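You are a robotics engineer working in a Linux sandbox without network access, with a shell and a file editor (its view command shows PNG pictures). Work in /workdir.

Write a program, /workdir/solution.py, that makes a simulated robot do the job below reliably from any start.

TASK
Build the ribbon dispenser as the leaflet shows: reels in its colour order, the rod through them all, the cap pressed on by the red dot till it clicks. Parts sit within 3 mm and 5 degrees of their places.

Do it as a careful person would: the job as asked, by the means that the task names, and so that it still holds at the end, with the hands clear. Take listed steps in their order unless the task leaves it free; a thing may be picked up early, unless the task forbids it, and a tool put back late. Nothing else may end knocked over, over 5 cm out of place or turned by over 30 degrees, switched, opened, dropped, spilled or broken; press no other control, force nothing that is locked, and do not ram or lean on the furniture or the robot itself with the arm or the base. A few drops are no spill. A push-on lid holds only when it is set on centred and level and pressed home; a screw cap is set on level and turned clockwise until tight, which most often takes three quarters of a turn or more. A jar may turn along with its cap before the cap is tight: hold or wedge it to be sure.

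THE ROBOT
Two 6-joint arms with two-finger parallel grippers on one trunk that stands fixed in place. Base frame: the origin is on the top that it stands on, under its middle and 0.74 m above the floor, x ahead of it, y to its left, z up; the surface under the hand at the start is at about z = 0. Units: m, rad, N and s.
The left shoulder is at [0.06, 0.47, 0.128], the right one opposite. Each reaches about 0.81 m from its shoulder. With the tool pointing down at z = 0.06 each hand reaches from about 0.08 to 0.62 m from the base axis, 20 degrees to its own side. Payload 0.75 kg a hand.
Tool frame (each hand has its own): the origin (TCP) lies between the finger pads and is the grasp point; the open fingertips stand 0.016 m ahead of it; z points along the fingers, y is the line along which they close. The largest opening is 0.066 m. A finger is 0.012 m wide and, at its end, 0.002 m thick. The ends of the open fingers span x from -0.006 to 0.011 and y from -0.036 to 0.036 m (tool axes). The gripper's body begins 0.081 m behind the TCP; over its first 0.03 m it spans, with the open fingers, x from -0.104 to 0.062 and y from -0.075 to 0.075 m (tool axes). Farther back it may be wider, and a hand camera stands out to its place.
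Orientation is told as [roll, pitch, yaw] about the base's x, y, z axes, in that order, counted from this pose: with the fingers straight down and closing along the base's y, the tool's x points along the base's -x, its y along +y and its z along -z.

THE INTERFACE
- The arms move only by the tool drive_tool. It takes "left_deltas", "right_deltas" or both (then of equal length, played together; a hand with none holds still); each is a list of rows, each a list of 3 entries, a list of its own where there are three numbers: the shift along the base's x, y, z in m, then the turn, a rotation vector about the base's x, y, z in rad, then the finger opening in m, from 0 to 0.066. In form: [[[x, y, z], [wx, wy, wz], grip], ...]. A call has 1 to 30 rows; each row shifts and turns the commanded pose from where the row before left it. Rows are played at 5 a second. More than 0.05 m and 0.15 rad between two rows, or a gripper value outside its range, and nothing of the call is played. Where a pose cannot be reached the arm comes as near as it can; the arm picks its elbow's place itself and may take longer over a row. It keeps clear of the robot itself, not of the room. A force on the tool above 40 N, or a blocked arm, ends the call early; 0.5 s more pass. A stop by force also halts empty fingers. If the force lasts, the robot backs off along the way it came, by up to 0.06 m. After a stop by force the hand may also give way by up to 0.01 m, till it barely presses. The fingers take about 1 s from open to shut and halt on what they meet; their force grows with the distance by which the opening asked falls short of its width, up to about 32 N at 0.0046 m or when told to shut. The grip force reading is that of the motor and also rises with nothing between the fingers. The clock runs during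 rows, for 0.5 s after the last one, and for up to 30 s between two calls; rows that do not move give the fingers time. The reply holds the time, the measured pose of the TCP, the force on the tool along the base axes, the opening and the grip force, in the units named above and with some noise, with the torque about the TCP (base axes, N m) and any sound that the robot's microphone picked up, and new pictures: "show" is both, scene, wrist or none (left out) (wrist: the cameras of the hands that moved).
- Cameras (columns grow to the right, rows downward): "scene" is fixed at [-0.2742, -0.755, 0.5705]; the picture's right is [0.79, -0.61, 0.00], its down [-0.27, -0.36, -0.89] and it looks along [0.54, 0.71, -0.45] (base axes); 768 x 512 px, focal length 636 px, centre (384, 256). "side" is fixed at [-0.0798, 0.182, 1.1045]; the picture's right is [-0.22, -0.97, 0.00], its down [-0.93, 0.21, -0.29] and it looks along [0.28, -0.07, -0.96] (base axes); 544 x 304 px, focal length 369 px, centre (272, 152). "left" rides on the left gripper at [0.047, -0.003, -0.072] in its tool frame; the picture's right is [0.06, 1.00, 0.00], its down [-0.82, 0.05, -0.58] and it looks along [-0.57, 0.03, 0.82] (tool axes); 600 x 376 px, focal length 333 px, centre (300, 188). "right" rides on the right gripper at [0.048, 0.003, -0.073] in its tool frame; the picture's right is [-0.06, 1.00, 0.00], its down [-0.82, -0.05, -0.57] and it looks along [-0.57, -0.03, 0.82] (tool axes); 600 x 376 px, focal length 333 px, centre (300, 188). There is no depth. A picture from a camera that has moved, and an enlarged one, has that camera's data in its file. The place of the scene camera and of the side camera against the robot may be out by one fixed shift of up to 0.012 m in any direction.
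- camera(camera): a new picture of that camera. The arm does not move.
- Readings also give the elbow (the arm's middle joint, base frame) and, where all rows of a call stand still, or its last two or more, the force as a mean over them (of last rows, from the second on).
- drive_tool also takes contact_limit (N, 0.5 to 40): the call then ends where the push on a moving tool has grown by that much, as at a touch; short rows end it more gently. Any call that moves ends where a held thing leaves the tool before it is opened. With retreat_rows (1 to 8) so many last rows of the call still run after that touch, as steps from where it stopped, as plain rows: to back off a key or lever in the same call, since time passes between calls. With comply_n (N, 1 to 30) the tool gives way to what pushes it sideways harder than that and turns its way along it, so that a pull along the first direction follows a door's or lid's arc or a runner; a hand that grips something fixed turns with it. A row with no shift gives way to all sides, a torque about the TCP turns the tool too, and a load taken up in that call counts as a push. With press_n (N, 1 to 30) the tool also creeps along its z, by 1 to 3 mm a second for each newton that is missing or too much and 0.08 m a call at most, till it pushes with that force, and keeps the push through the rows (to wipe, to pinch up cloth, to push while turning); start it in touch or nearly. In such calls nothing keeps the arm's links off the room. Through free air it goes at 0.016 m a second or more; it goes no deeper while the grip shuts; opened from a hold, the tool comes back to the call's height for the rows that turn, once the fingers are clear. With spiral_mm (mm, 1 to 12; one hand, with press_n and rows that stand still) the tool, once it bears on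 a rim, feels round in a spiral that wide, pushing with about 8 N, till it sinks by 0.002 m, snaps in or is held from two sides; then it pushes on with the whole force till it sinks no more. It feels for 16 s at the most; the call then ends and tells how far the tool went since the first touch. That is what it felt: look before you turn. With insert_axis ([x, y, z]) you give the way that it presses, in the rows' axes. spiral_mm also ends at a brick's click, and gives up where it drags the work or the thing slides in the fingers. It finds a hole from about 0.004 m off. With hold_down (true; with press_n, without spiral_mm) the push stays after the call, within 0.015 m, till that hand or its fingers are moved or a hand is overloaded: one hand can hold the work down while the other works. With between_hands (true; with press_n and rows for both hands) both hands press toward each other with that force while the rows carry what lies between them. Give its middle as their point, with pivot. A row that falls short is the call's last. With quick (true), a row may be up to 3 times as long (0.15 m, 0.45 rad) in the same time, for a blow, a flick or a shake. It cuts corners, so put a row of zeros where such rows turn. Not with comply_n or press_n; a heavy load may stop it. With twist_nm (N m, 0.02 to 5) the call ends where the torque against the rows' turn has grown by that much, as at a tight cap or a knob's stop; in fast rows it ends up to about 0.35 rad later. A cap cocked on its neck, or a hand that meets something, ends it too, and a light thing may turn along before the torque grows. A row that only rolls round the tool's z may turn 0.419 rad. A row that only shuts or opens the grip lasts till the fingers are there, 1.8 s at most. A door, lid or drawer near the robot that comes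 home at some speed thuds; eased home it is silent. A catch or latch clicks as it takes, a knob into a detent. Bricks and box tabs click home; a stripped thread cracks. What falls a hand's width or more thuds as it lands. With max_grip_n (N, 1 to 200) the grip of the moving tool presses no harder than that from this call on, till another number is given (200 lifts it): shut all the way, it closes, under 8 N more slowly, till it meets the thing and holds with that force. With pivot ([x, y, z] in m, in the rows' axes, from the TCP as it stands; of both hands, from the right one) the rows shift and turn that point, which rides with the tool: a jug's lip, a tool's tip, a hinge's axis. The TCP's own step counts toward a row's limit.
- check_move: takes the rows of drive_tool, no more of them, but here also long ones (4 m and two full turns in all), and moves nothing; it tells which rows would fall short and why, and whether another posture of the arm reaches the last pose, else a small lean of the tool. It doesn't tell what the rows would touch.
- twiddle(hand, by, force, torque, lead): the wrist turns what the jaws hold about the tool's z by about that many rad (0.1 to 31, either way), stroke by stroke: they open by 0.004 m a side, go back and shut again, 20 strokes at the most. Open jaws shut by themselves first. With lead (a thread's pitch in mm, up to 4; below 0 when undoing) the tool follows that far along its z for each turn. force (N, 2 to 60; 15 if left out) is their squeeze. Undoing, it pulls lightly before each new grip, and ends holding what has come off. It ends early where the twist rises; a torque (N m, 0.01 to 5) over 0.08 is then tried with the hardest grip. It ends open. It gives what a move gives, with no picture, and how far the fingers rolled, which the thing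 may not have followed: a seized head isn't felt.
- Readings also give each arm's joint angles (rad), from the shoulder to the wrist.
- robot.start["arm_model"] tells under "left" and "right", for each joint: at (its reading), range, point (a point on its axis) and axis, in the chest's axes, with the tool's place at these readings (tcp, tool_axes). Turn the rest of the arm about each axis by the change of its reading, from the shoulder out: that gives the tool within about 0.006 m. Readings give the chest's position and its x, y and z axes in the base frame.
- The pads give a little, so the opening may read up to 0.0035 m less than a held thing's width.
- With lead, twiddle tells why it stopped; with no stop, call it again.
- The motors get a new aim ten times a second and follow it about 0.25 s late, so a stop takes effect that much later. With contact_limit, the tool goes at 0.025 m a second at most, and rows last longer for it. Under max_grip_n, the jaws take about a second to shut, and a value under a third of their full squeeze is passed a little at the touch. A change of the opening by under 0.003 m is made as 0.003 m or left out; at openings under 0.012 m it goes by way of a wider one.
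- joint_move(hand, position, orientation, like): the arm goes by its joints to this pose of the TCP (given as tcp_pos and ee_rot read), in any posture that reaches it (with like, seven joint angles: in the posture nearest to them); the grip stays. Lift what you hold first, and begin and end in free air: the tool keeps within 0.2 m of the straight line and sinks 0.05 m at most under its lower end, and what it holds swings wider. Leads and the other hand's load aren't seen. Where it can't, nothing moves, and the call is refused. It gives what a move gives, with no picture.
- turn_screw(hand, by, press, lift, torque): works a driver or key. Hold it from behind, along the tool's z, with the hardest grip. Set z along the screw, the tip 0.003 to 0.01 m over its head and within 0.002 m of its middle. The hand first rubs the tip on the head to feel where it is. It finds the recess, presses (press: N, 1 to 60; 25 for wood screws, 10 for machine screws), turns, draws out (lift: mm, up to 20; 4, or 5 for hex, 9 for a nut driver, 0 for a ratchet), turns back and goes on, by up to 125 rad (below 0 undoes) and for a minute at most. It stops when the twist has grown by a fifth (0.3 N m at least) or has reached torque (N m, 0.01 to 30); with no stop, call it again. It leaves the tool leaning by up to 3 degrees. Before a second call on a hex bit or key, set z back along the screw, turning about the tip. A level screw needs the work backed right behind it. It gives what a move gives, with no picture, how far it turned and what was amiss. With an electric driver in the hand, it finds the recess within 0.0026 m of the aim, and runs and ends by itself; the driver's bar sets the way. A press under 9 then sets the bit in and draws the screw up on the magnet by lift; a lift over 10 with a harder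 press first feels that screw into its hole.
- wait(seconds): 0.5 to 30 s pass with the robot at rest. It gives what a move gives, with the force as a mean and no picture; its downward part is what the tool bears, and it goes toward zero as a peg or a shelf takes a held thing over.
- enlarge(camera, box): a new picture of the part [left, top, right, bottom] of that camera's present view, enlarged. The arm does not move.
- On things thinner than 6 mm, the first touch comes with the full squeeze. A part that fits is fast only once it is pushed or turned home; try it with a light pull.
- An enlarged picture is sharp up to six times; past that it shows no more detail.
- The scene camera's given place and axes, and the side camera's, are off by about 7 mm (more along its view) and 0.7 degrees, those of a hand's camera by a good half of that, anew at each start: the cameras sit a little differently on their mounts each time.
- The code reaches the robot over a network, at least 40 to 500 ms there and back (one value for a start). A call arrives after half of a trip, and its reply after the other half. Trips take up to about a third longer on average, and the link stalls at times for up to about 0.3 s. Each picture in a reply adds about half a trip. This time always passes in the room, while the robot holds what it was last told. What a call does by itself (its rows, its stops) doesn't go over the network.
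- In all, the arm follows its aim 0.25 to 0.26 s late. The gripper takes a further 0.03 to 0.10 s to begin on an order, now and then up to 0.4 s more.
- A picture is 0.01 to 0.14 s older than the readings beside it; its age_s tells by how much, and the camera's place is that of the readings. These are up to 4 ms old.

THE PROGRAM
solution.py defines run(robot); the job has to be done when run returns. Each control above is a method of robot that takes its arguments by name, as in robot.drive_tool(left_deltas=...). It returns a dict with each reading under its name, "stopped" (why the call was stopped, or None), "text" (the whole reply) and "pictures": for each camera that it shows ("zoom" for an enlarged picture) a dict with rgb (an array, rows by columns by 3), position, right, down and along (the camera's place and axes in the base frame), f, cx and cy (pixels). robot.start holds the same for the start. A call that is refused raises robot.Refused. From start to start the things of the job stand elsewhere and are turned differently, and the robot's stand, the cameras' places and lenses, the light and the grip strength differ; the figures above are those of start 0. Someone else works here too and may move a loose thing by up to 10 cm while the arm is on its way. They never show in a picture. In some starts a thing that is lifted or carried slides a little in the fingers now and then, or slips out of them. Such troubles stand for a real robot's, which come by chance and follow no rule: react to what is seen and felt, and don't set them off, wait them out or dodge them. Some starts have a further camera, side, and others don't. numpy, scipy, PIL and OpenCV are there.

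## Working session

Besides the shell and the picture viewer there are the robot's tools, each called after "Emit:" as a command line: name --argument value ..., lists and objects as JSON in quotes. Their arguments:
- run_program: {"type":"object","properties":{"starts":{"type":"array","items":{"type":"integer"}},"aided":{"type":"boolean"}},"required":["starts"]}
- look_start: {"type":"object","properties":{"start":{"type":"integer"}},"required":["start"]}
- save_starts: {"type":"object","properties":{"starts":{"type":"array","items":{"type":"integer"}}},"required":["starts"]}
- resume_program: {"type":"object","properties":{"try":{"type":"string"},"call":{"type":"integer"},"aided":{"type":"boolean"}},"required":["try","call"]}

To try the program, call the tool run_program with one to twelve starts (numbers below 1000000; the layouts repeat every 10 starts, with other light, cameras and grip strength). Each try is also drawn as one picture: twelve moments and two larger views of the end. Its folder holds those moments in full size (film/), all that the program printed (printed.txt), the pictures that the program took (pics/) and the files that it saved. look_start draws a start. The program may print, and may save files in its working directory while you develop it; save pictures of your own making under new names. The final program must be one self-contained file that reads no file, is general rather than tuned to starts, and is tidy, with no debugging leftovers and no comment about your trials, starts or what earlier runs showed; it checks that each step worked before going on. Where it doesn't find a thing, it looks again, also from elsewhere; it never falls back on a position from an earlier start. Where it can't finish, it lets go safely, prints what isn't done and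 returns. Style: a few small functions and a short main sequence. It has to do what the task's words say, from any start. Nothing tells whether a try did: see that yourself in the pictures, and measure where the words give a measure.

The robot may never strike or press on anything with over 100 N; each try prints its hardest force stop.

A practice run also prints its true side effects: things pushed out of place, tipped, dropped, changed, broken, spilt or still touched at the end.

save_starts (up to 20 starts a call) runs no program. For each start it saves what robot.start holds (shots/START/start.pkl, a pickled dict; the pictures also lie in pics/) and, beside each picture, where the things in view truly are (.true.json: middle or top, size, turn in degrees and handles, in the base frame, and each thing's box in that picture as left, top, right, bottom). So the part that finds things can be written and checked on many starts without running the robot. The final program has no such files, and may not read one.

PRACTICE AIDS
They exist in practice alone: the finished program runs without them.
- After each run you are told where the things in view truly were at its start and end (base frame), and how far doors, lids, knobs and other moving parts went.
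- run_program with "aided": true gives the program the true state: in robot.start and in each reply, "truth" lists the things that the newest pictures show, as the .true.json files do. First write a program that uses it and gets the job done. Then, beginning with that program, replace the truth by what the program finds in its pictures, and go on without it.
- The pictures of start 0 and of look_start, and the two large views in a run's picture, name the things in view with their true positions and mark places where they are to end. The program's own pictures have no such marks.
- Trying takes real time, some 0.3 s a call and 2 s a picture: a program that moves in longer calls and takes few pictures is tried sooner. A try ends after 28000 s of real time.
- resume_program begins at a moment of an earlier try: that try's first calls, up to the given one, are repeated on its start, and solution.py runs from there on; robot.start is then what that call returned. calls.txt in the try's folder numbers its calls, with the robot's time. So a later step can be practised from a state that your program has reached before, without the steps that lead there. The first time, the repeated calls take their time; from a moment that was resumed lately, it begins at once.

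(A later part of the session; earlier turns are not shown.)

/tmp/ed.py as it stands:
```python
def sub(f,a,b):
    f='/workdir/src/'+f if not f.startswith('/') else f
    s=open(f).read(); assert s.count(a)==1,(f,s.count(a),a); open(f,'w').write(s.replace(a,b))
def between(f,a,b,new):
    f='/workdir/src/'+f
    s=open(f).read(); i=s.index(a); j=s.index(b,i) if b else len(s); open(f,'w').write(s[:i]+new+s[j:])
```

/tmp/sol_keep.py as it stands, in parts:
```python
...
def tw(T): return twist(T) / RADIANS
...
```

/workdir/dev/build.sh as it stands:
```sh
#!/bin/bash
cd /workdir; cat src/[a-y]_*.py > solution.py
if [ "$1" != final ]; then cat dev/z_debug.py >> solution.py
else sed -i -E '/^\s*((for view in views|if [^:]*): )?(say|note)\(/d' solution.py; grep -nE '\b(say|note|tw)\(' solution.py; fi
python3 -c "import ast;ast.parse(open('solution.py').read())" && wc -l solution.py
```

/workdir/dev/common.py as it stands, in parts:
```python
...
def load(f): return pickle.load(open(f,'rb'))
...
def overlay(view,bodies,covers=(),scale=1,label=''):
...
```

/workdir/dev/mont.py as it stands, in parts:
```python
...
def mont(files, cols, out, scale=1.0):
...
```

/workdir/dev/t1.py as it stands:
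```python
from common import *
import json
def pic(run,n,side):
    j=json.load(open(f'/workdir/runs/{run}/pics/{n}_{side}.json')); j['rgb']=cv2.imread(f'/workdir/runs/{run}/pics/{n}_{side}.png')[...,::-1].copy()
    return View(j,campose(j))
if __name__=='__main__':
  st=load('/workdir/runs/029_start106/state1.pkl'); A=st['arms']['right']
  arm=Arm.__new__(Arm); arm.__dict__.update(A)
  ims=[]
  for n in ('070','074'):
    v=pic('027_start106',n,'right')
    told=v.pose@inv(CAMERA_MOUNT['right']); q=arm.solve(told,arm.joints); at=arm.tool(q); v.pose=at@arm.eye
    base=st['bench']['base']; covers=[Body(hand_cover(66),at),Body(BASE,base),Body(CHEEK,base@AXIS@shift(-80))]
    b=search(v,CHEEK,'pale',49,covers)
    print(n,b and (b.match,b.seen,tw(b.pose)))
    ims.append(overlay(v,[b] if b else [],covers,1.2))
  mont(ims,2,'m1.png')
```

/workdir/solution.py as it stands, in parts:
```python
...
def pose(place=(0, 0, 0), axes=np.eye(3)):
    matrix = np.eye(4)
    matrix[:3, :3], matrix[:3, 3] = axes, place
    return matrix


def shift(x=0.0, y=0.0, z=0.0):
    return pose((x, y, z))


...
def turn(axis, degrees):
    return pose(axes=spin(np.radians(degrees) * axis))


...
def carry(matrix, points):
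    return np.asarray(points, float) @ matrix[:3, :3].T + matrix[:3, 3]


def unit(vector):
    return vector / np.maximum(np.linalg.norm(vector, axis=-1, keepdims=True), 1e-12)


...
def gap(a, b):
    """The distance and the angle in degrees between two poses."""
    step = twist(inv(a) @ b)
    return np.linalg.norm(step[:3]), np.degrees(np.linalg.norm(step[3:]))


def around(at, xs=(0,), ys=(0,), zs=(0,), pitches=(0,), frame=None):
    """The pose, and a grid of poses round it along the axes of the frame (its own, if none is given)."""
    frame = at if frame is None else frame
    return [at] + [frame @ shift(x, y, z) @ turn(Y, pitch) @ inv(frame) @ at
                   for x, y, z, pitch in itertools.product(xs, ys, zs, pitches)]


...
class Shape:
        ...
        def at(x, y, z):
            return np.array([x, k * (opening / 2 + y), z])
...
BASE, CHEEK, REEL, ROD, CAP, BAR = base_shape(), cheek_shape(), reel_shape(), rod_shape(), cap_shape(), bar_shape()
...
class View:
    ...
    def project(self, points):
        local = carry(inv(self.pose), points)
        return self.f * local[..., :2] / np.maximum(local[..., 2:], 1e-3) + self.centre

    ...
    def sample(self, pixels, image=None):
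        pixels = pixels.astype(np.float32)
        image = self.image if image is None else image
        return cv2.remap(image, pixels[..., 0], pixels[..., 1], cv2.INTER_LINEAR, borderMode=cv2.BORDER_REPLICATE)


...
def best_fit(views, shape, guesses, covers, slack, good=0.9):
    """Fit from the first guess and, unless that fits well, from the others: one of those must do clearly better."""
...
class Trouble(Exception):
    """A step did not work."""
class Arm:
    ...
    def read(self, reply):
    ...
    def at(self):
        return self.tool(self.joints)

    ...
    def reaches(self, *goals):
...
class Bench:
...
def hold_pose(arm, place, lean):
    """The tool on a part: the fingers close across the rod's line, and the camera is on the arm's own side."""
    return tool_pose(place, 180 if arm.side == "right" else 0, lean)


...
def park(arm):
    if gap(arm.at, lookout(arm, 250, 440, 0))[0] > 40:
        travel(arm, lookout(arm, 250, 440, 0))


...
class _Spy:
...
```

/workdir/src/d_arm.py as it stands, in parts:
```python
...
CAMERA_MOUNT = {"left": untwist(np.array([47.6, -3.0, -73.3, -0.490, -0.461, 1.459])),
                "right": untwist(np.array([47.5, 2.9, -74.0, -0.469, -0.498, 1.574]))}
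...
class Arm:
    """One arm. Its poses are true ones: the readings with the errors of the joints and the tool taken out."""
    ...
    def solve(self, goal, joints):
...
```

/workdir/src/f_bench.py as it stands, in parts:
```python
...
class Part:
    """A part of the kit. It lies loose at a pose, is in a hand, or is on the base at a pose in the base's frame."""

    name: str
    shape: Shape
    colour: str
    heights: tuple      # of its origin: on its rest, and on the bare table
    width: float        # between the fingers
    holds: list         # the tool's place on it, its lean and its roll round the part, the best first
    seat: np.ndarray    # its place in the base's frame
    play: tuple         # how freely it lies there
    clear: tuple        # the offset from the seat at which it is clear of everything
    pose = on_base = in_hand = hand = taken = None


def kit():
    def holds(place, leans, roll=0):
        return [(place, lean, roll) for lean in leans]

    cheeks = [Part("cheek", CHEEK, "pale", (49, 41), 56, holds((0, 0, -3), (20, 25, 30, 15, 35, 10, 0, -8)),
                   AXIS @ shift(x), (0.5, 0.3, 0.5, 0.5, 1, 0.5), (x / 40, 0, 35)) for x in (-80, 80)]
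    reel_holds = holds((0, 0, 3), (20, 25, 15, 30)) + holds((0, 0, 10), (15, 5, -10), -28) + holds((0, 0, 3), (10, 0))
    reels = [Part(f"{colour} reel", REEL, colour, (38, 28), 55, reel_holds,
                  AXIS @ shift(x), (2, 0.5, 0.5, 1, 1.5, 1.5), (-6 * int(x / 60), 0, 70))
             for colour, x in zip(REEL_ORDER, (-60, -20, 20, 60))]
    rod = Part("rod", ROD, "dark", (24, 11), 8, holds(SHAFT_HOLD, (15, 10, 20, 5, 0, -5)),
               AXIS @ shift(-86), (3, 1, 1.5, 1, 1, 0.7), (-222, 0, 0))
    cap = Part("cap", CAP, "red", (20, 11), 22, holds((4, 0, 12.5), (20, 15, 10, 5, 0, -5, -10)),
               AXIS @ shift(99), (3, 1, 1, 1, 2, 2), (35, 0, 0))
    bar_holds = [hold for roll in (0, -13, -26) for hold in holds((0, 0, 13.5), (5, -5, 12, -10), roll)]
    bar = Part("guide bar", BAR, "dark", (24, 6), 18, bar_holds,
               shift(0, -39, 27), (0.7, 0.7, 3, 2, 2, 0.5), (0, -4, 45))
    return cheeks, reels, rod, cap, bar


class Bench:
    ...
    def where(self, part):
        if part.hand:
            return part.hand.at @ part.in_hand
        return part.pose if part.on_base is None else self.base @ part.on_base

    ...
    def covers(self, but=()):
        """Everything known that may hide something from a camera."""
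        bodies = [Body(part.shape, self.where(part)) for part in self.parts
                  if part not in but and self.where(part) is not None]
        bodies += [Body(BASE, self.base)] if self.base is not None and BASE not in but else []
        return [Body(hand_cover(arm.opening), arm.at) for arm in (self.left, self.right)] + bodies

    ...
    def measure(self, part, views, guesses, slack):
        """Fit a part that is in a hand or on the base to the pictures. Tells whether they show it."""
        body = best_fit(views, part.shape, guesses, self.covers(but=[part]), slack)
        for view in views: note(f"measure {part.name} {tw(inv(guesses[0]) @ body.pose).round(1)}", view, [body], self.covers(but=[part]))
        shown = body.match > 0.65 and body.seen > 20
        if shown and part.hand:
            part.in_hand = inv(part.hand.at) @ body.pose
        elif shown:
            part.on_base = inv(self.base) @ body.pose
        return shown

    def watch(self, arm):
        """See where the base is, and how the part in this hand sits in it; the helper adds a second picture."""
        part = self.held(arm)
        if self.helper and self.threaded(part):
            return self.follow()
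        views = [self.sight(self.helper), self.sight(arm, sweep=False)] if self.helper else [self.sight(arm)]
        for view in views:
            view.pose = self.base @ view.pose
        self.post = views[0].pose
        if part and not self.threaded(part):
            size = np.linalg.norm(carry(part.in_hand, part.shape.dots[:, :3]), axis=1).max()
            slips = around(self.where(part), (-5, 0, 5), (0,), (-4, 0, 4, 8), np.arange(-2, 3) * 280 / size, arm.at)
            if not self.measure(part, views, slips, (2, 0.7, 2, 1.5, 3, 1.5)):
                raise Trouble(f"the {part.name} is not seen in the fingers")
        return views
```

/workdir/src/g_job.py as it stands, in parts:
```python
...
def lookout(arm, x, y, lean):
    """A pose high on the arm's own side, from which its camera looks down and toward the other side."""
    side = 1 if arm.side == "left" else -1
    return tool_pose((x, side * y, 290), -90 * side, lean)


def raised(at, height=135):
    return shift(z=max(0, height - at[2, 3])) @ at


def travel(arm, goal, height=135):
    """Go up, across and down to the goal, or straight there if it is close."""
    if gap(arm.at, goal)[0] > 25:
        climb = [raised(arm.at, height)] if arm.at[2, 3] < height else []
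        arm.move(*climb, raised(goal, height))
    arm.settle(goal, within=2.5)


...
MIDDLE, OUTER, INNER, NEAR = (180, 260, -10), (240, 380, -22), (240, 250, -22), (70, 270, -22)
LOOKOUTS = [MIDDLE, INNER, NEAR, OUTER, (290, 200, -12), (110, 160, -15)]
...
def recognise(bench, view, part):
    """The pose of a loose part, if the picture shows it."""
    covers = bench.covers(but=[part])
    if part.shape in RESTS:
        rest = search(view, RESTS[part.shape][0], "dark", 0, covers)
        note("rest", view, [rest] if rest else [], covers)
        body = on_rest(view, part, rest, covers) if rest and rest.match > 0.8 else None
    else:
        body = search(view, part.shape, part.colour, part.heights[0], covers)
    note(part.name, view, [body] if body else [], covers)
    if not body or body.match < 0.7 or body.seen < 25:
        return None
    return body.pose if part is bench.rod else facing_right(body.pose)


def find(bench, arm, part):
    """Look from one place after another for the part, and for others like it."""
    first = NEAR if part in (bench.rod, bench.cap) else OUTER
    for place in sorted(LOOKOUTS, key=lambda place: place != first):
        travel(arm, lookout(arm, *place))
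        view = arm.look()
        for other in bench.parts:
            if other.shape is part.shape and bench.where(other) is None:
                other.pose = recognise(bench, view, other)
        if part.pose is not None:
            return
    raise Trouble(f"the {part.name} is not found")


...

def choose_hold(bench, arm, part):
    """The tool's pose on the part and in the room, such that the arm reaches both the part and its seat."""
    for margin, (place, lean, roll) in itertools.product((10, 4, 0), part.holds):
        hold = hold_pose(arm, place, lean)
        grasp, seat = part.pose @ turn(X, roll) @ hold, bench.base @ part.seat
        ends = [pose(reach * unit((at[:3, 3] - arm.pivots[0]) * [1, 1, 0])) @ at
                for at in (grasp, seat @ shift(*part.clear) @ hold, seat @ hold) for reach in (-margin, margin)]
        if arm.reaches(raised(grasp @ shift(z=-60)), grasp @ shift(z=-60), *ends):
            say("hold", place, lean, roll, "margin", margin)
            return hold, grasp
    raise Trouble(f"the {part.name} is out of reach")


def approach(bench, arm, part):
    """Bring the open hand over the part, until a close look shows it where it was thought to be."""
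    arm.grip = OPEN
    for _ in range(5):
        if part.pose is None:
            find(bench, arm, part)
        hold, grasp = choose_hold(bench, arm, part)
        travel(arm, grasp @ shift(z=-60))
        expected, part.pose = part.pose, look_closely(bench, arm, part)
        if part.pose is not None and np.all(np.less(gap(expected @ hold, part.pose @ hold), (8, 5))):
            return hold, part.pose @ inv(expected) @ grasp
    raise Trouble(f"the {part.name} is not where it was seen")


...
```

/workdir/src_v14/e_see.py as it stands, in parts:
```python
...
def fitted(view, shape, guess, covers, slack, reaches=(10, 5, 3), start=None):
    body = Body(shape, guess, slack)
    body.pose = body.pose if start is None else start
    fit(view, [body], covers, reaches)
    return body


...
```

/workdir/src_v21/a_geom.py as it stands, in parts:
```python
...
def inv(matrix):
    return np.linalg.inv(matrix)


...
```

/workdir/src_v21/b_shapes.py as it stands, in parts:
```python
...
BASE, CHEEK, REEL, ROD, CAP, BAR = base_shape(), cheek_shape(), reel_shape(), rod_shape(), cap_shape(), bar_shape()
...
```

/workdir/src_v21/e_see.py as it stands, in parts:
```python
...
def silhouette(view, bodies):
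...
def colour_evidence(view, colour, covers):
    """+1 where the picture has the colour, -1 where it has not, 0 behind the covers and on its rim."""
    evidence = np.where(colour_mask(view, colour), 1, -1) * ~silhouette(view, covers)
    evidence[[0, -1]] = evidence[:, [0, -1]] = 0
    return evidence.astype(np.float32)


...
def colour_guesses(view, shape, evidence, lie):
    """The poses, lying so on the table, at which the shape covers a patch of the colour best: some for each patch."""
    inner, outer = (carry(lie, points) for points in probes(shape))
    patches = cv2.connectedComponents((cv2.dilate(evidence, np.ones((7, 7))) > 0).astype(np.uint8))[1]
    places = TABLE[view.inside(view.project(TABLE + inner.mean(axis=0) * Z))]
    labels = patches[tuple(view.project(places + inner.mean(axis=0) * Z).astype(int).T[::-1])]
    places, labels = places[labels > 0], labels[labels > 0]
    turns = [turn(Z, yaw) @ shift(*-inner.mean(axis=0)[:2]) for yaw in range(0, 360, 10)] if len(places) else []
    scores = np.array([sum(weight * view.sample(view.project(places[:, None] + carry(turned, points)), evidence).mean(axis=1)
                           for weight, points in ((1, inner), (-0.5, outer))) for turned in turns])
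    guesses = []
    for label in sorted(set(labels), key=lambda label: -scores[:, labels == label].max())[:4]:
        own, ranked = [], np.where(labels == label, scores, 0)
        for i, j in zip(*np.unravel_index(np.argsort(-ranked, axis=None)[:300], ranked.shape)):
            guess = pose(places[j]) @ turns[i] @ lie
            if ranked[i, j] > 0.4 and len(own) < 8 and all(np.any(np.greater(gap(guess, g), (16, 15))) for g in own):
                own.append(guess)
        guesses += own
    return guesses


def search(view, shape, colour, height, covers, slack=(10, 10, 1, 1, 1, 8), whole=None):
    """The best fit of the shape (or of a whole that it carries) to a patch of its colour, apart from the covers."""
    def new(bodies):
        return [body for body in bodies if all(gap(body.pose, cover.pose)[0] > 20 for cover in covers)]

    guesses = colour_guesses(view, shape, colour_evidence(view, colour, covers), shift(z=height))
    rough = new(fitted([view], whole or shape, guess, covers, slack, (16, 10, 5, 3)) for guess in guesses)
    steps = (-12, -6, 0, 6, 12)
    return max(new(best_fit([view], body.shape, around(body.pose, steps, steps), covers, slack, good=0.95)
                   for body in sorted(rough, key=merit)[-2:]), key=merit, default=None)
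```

```bash
cd /workdir; cut -c1-330 runs/031_start104/printed.txt; grep -h "" runs/031_start104/log.txt | head
```

```text
-76 8 40 l-10: 105 l5: 105 l20: 102 l33: 100 right hand would fall short: row 2 (row 2: the arm would meet the robot's body; short by 0.005 m and 0.0 rad; no clear posture reaches the last pose from here; it does with the tool turned by [-0.105,
-76 8 48 l-10: 102 l5: 100 l20: 100 l33: 100 right hand would fall short: row 2 (row 2: the arm would meet the robot's body; short by 0.004 m and 0.0 rad; no clear posture reaches the last pose from here; it does with the tool turned by [-0.436,
-76 8 85 l-10: 85 l5: 82 l20: 82 l33: 80 right hand would fall short: row 2 (row 2: the arm would meet the robot's body; short by 0.005 m and 0.0 rad; no clear posture reaches the last pose from here; it does with the tool turned by [-0.105,
-107 -35 40 l-10: 95 l5: 95 l20: 95 l33: 98 right hand would fall short: row 2 (row 2: the arm would meet the robot's body; short by 0.005 m and 0.0 rad; no clear posture reaches the last pose from here; it does with the tool turned by [0.122, 
-107 -35 48 l-10: 90 l5: 90 l20: 92 l33: 95 right hand would fall short: row 2 (row 2: the arm would meet the robot's body; short by 0.005 m and 0.0 rad; no clear posture reaches the last pose from here; it does with the tool turned by [-0.279,
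-107 -35 85 l-10: 72 l5: 72 l20: 70 l33: 72 right hand would fall short: row 2 (row 2: the arm would meet the robot's body; short by 0.004 m and 0.0 rad; no clear posture reaches the last pose from here; it does with the tool turned by [0.052, 
-90 0 40 l-10: 105 l5: 105 l20: 105 l33: 102 right hand would fall short: row 2 (row 2: the arm would meet the robot's body; short by 0.005 m and 0.0 rad; no clear posture reaches the last pose from here; it does with the tool turned by [0.0, 0.
-90 0 48 l-10: 100 l5: 100 l20: 100 l33: 100 right hand would fall short: row 2 (row 2: the arm would meet the robot's body; short by 0.005 m and 0.0 rad; no clear posture reaches the last pose from here; it does with the tool turned by [-0.384,
-90 0 85 l-10: 82 l5: 82 l20: 82 l33: 82 right hand would fall short: row 2 (row 2: the arm would meet the robot's body; short by 0.005 m and 0.0 rad; no clear posture reaches the last pose from here; it does with the tool turned by [0.0, 0.
-60 -20 40 l-10: 98 l5: 82 l20: 82 l33: 82 right hand would fall short: row 2 (row 2: the arm would meet the robot's body; short by 0.004 m and 0.0 rad; no clear posture reaches the last pose from here; it does with the tool turned by [-0.227,
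-60 -20 48 l-10: 92 l5: 80 l20: 82 l33: 82 right hand would fall short: row 2 (row 2: the arm would meet the robot's body; short by 0.004 m and 0.0 rad; no clear posture reaches the last pose from here; it does with the tool turned by [-0.227,
-60 -20 85 l-10: 60 l5: 52 l20: 52 l33: 52 right hand would fall short: row 2 (row 2: the arm would meet the robot's body; short by 0.005 m and 0.0 rad; no clear posture reaches the last pose from here; it does with the tool turned by [0.07, 0
```

```bash
cd /workdir; dev/build.sh; cat >> solution.py <<'E'
def run(robot):
    robot=_Spy(robot); bench=Bench(robot)
    global say
    said=[]
    def say(*a): said.append(a)
    park(bench.right); park(bench.left)
    def limit(arm,yaw,y,z,lean=5,roll=0):
        lo,hi=50,130
        while hi-lo>1.5:
            x=(lo+hi)/2
            g=shift(x,y,z)@turn(Z,yaw)@turn(X,roll)@hold_pose(arm,(0,0,0),lean)
            if arm.reaches(shift(60,0,60)@g,g): hi=x
            else: lo=x
        return round(hi)
    for arm in (bench.right,bench.left):
      for grip in (66,17):
        arm.grip=grip
        print(arm.side,'grip',grip,'y',[limit(arm,-76,y,48) for y in (-50,-25,8,40)],'z',[limit(arm,-76,8,z) for z in (30,40,60)],'roll',[limit(arm,-76,8,48,5,r) for r in (-3,3)],flush=True)
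E
```

```text
1373 solution.py
```

Emit:
run_program --starts '[108]' --aided true

```text
start 108: the program ran to its end; ended at 47 s after 223 calls; force stops 0; side effects: none; picture: runs/032_start108/film.png
truly, at the start (base frame, m): dispenser base middle [0.143, 0.023, 0.018], turned -75.0 degrees; dispenser cheek middle [0.201, -0.144, 0.043], turned -95.0 degrees; dispenser cheek middle [0.195, -0.204, 0.043], turned -95.0 degrees; red satin reel middle [0.23, 0.293, 0.038], turned -90.0 degrees; yellow satin reel middle [0.231, 0.413, 0.038], turned -90.0 degrees; green satin reel middle [0.23, 0.233, 0.038], turned -90.0 degrees; blue satin reel middle [0.231, 0.353, 0.038], turned -90.0 degrees; guide bar middle [0.187, -0.304, 0.024], turned -95.0 degrees; reel rod middle [0.008, 0.249, 0.024], turned -28.0 degrees; red rod cap middle [0.035, -0.22, 0.02], turned 71.0 degrees; leaflet middle [0.431, 0.017, 0.133], turned -102.0 degrees; reel cradle middle [0.23, 0.323, 0.008], turned -90.0 degrees; parts board middle [0.192, -0.239, 0.009], turned -95.0 degrees; orange overlock cone middle [0.53, 0.505, 0.051], turned -90.0 degrees; cap rest middle [0.035, -0.22, 0.006], turned -109.0 degrees; teal overlock cone middle [0.55, 0.58, 0.051], turned -90.0 degrees
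truly, at the end (base frame, m): dispenser base middle [0.143, 0.023, 0.018], turned -75.0 degrees; dispenser cheek middle [0.201, -0.144, 0.043], turned -95.0 degrees; dispenser cheek middle [0.195, -0.204, 0.043], turned -95.0 degrees; red satin reel middle [0.23, 0.293, 0.038], turned -90.0 degrees; yellow satin reel middle [0.231, 0.413, 0.038], turned -90.0 degrees; green satin reel middle [0.23, 0.233, 0.038], turned -90.0 degrees; blue satin reel middle [0.231, 0.353, 0.038], turned -90.0 degrees; guide bar middle [0.187, -0.304, 0.024], turned -95.0 degrees; reel rod middle [0.008, 0.249, 0.024], turned -28.0 degrees; red rod cap middle [0.035, -0.22, 0.02], turned 71.0 degrees; reel cradle middle [0.23, 0.323, 0.008], turned -90.0 degrees; parts board middle [0.192, -0.239, 0.009], turned -95.0 degrees; orange overlock cone middle [0.53, 0.505, 0.051], turned -90.0 degrees; teal overlock cone middle [0.55, 0.58, 0.051], turned -90.0 degrees; cap rest middle [0.035, -0.22, 0.006], turned -109.0 degrees; rod rest middle [0.007, 0.244, 0.012], turned -117.0 degrees
right grip 66 y [51, 86, 98, 90] z [105, 100, 90] roll [96, 99]
right grip 17 y [51, 86, 98, 90] z [105, 100, 90] roll [96, 99]
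left grip 66 y [70, 99, 99, 88] z [108, 102, 94] roll [99, 100]
left grip 17 y [70, 99, 99, 88] z [108, 102, 94] roll [99, 100]
```

```bash
cd /workdir; python3 - <<'E'
exec(open('/tmp/ed.py').read())
# search: colour filling
sub('e_see.py','''    scores = np.array([sum(weight * view.sample(view.project(places[:, None] + carry(turned, points)), evidence).mean(axis=1)
                           for weight, points in ((1, inner), (-0.5, outer))) for turned in turns])
    guesses = []
''','''
    def backing(points):
        return view.sample(view.project(places[:, None] + points), evidence).mean(axis=1)

    scores = np.array([backing(carry(turned, inner)) - 0.5 * backing(carry(turned, outer)) for turned in turns])
    guesses = []
''')
between('e_see.py','def search(',None,'''def search(view, shape, colour, height, covers, slack=(10, 10, 1, 1, 1, 8), whole=None, solid=0.0):
    """The best fit of the shape (or of a whole that it carries) to a patch of its colour, apart from the covers.
    The colour has to fill the share `solid` of it, which tells a thing from its drawing."""
    evidence, steps = colour_evidence(view, colour, covers), (-12, -6, 0, 6, 12)

    def likely(body):
        inside = evidence[silhouette(view, [body])]
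        filled = (inside > 0).sum() >= solid * (inside != 0).sum()
        return filled and all(gap(body.pose, cover.pose)[0] > 20 for cover in covers)

    rough = [fitted([view], whole or shape, guess, covers, slack, (16, 10, 5, 3))
             for guess in colour_guesses(view, shape, evidence, shift(z=height))]
    fine = [best_fit([view], body.shape, around(body.pose, steps, steps), covers, slack, good=0.95)
            for body in sorted(filter(likely, rough), key=merit)[-2:]]
    return max(filter(likely, fine), key=merit, default=None)
''')
sub('g_job.py','''        body = search(view, part.shape, part.colour, part.heights[0], covers)
''','''        body = search(view, part.shape, part.colour, part.heights[0], covers, solid=0.3 if part.shape is REEL else 0.68)
''')
sub('g_job.py','''    first = NEAR if part in (bench.rod, bench.cap) else OUTER
    for place in sorted(LOOKOUTS, key=lambda place: place != first):
        travel(arm, lookout(arm, *place))
''','''    first = NEAR if part in (bench.rod, bench.cap) else OUTER
    places = sorted(LOOKOUTS, key=lambda place: place != first)
    for _ in places:
        travel(arm, lookout(arm, *places[part.searches % len(places)]))
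        part.searches += 1
''')
sub('f_bench.py','''    pose = on_base = in_hand = hand = taken = None
''','''    pose = on_base = in_hand = hand = taken = None
    searches = 0
''')
between('g_job.py','def choose_hold(','def approach(','''def nearby(arm, at, margin):
    """The pose moved by this margin toward the shoulder, away from it, and toward the trunk."""
    outward = unit((at[:3, 3] - arm.pivots[0]) * [1, 1, 0])
    return [pose(margin * sense) @ at for sense in (-outward, outward, -X)]


def choose_hold(bench, arm, part):
    """The tool's pose on the part and in the room, such that the arm reaches both the part and its seat."""
    for margin, (place, lean, roll) in itertools.product((10, 4, 0), part.holds):
        hold = hold_pose(arm, place, lean)
        grasp, seat = part.pose @ turn(X, roll) @ hold, bench.base @ part.seat
        ends = [end for at in (grasp, seat @ shift(*part.clear) @ hold, seat @ hold) for end in nearby(arm, at, margin)]
        if arm.reaches(raised(grasp @ shift(z=-60)), grasp @ shift(z=-60), *ends):
            say("hold", place, lean, roll, "margin", margin)
            return hold, grasp
    part.pose = None
    raise Trouble(f"the {part.name} is out of reach")


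''')
sub('f_bench.py','''    bar_holds = [hold for roll in (0, -13, -26) for hold in holds((0, 0, 13.5), (5, -5, 12, -10), roll)]
''','''    bar_holds = [hold for x in (0, 40) for roll in (0, -13, -26) for hold in holds((x, 0, 13.5), (5, -5, 12, -10), roll)]
''')
sub('f_bench.py','''        """Fit a part that is in a hand or on the base to the pictures. Tells whether they show it."""''','''        """Fit a part that is in a hand or on the base to the pictures. Tells how well they show it, 0 if not."""''')
sub('f_bench.py','''        return shown
''','''        return shown * body.match

    def check_grip(self, part, views):
        """See how the part sits in the fingers; it may have slid and turned there."""
        before, size = self.where(part), np.linalg.norm(carry(part.in_hand, part.shape.dots[:, :3]), axis=1).max()
        for xs, zs in (((-5, 0, 5), (-4, 0, 4, 8)), (range(-15, 16, 5), range(-4, 25, 4))):
            slips = around(before, xs, (0,), zs, np.arange(-2, 3) * 280 / size, part.hand.at)
            match = self.measure(part, views, [self.where(part), *slips[1:]], (2, 0.7, 2, 1.5, 3, 1.5))
            if match > 0.77:
                return
        if not match:
            raise Trouble(f"the {part.name} is not seen in the fingers")
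''')
between('f_bench.py','''            size = np.linalg.norm(carry(part.in_hand, part.shape.dots[:, :3]), axis=1).max()
            slips''','        return views','''            self.check_grip(part, views)
''')
E
dev/build.sh; awk 'length>120' solution.py | grep -v "say\|note\|_pickle\|_S\[" | head;  grep -hE "measure [a-z ]+ \[" runs/02[369]*/log.txt | sed -E "s/.*\['([A-Z]+) ([0-9.]+)\/([0-9]+).*/\1 \2/" | python3 -c "
import sys,collections,numpy as np
d=collections.defaultdict(list)
for l in sys.stdin: k,v=l.split(); d[k].append(float(v))
for k,v in d.items(): print(k,len(v),np.percentile(v,[0,1,3,10,50,90]).round(2))"
```

```text
1398 solution.py
    bar_holds = [hold for x in (0, 40) for roll in (0, -13, -26) for hold in holds((x, 0, 13.5), (5, -5, 12, -10), roll)]
    d = dict(b.__dict__); d['shape'] = _name(b.shape) or b.shape; d['carrier'] = bodies.index(b.carrier) if b.carrier in bodies else None
            extra = {k: v for k, v in r.items() if not k.startswith(('left_', 'right_', 'chest', 'left joints', 'right joints')) and k not in ('text', 'pictures', 'truth', 'time_s') and v}
              parts=[dict(pose=p.pose, on_base=p.on_base, in_hand=p.in_hand, taken=p.taken, hand=side(p.hand)) for p in bench.parts],
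CHEEK 231 [0.78 0.8  0.82 0.84 0.89 0.94]
REEL 425 [0.83 0.86 0.88 0.91 0.95 0.97]
ROD 212 [0.84 0.85 0.86 0.86 0.92 0.97]
CAP 93 [0.84 0.86 0.87 0.89 0.92 0.96]
BAR 186 [0.78 0.81 0.84 0.88 0.93 0.98]
```

```bash
cd /workdir; python3 - <<'E'
exec(open('/tmp/ed.py').read())
sub('f_bench.py','''    bar_holds = [hold for x in (0, 40) for roll in (0, -13, -26) for hold in holds((x, 0, 13.5), (5, -5, 12, -10), roll)]
''','''    bar_holds = [hold for x, roll in itertools.product((0, 40), (0, -13, -26))
                 for hold in holds((x, 0, 13.5), (5, -5, 12, -10), roll)]
''')
E
ls runs/027_start102/pics | grep png | tr '\n' ' '; cd dev; cat > t6.py <<'E'
from t1 import *
import time
st=load('/workdir/runs/029_start102/state1.pkl')
b=Bench.__new__(Bench); arms={}
for s in ('left','right'):
    a=arms[s]=Arm.__new__(Arm); a.__dict__.update(st['arms'][s]); setattr(b,s,a)
b.cheeks,b.reels,b.rod,b.cap,b.bar=kit(); b.parts=[*b.cheeks,*b.reels,b.rod,b.cap,b.bar]
b.__dict__.update(st['bench']); b.helper=None; b.cheeks[0].on_base=b.cheeks[0].seat
arm=b.right; ims=[]
for n in sys.argv[1:]:
    v=pic('027_start102',n,'right')
    told=v.pose@inv(CAMERA_MOUNT['right']); arm.joints=arm.solve(told,arm.joints); v.pose=arm.at@arm.eye; arm.opening=50
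    p=b.cheeks[1]; p.hand=arm; p.in_hand=inv(hold_pose(arm,(0,0,-3),20)); t=time.time()
    try: b.check_grip(p,[v])
    except Trouble as e: print(e)
    body=fitted([v],CHEEK,b.where(p),b.covers(but=[p]),(2,.7,2,1.5,3,1.5))
    print(n,tw(p.in_hand),body.match,body.seen,time.time()-t); ims.append(overlay(v,[body],b.covers(but=[p]),1.2))
mont(ims,2,'m1.png')
E
```

```text
000_left.png 000_right.png 000_scene.png 000_side.png 008_right.png 012_right.png 016_right.png 021_right.png 028_right.png 048_right.png 051_right.png 057_right.png 060_right.png 066_right.png 074_right.png 091_right.png 096_right.png 101_right.png 105_right.png 110_right.png 
```

```bash
cd /workdir/dev; python3 t6.py 048 091
```

```text
048 [  0.31  -0.03  -2.99 176.94   0.44 -31.87] 0.9855693893136683 152.90818856867264 0.03701639175415039
091 [  7.09  -0.19  15.85 174.93   1.01 -17.99] 0.922685702497776 194.910498702337 4.494001626968384
```

View /workdir/dev/m1.png

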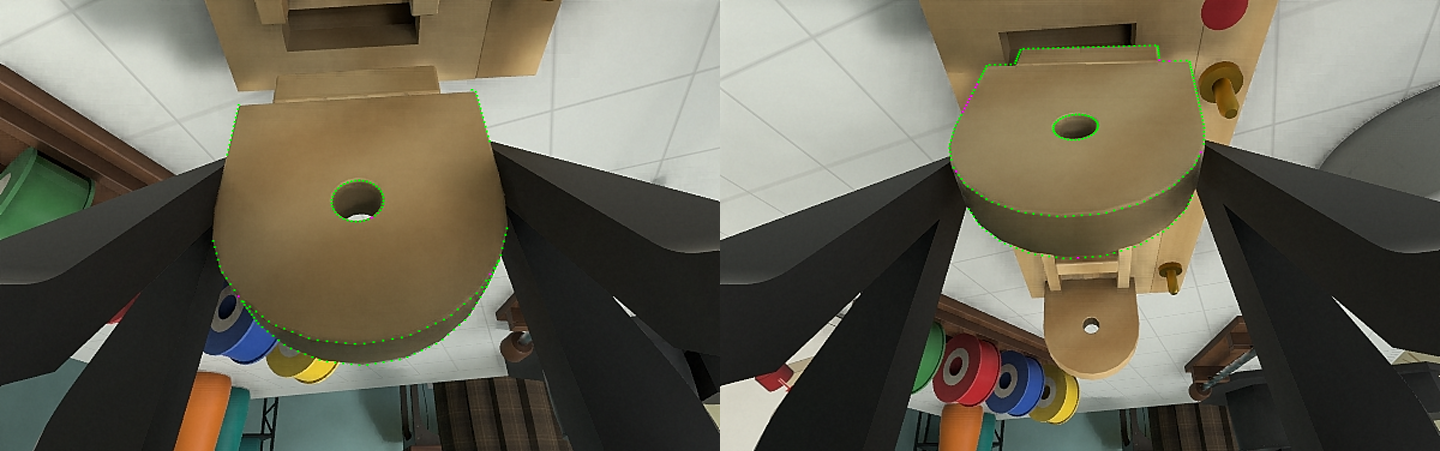

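```bash
cd /workdir; dev/build.sh; cp -r src src_v22; cat dev/summ.py
```

```text
1399 solution.py
import sys,glob,re
for d in sorted(glob.glob('/workdir/runs/%s_*'%sys.argv[1]),key=lambda d:int(d.split('start')[-1])):
    L=open(d+'/log.txt').read().splitlines()
    n=lambda w:sum(w in l for l in L)
    ent={k:n('entered '+k) for k in ('cheek','rod','cap','guide')}; ent['reel']=sum('entered' in l and 'reel' in l for l in L)
    print(d.split('/')[-1],L[-1].split(']')[0]+']',ent,'press',n('] press'))
    for l in L:
        if 'TROUBLE' in l or ('<<' in l and 'snap' not in l): print('    ',l[:int(sys.argv[2]) if len(sys.argv)>2 else 150])
```

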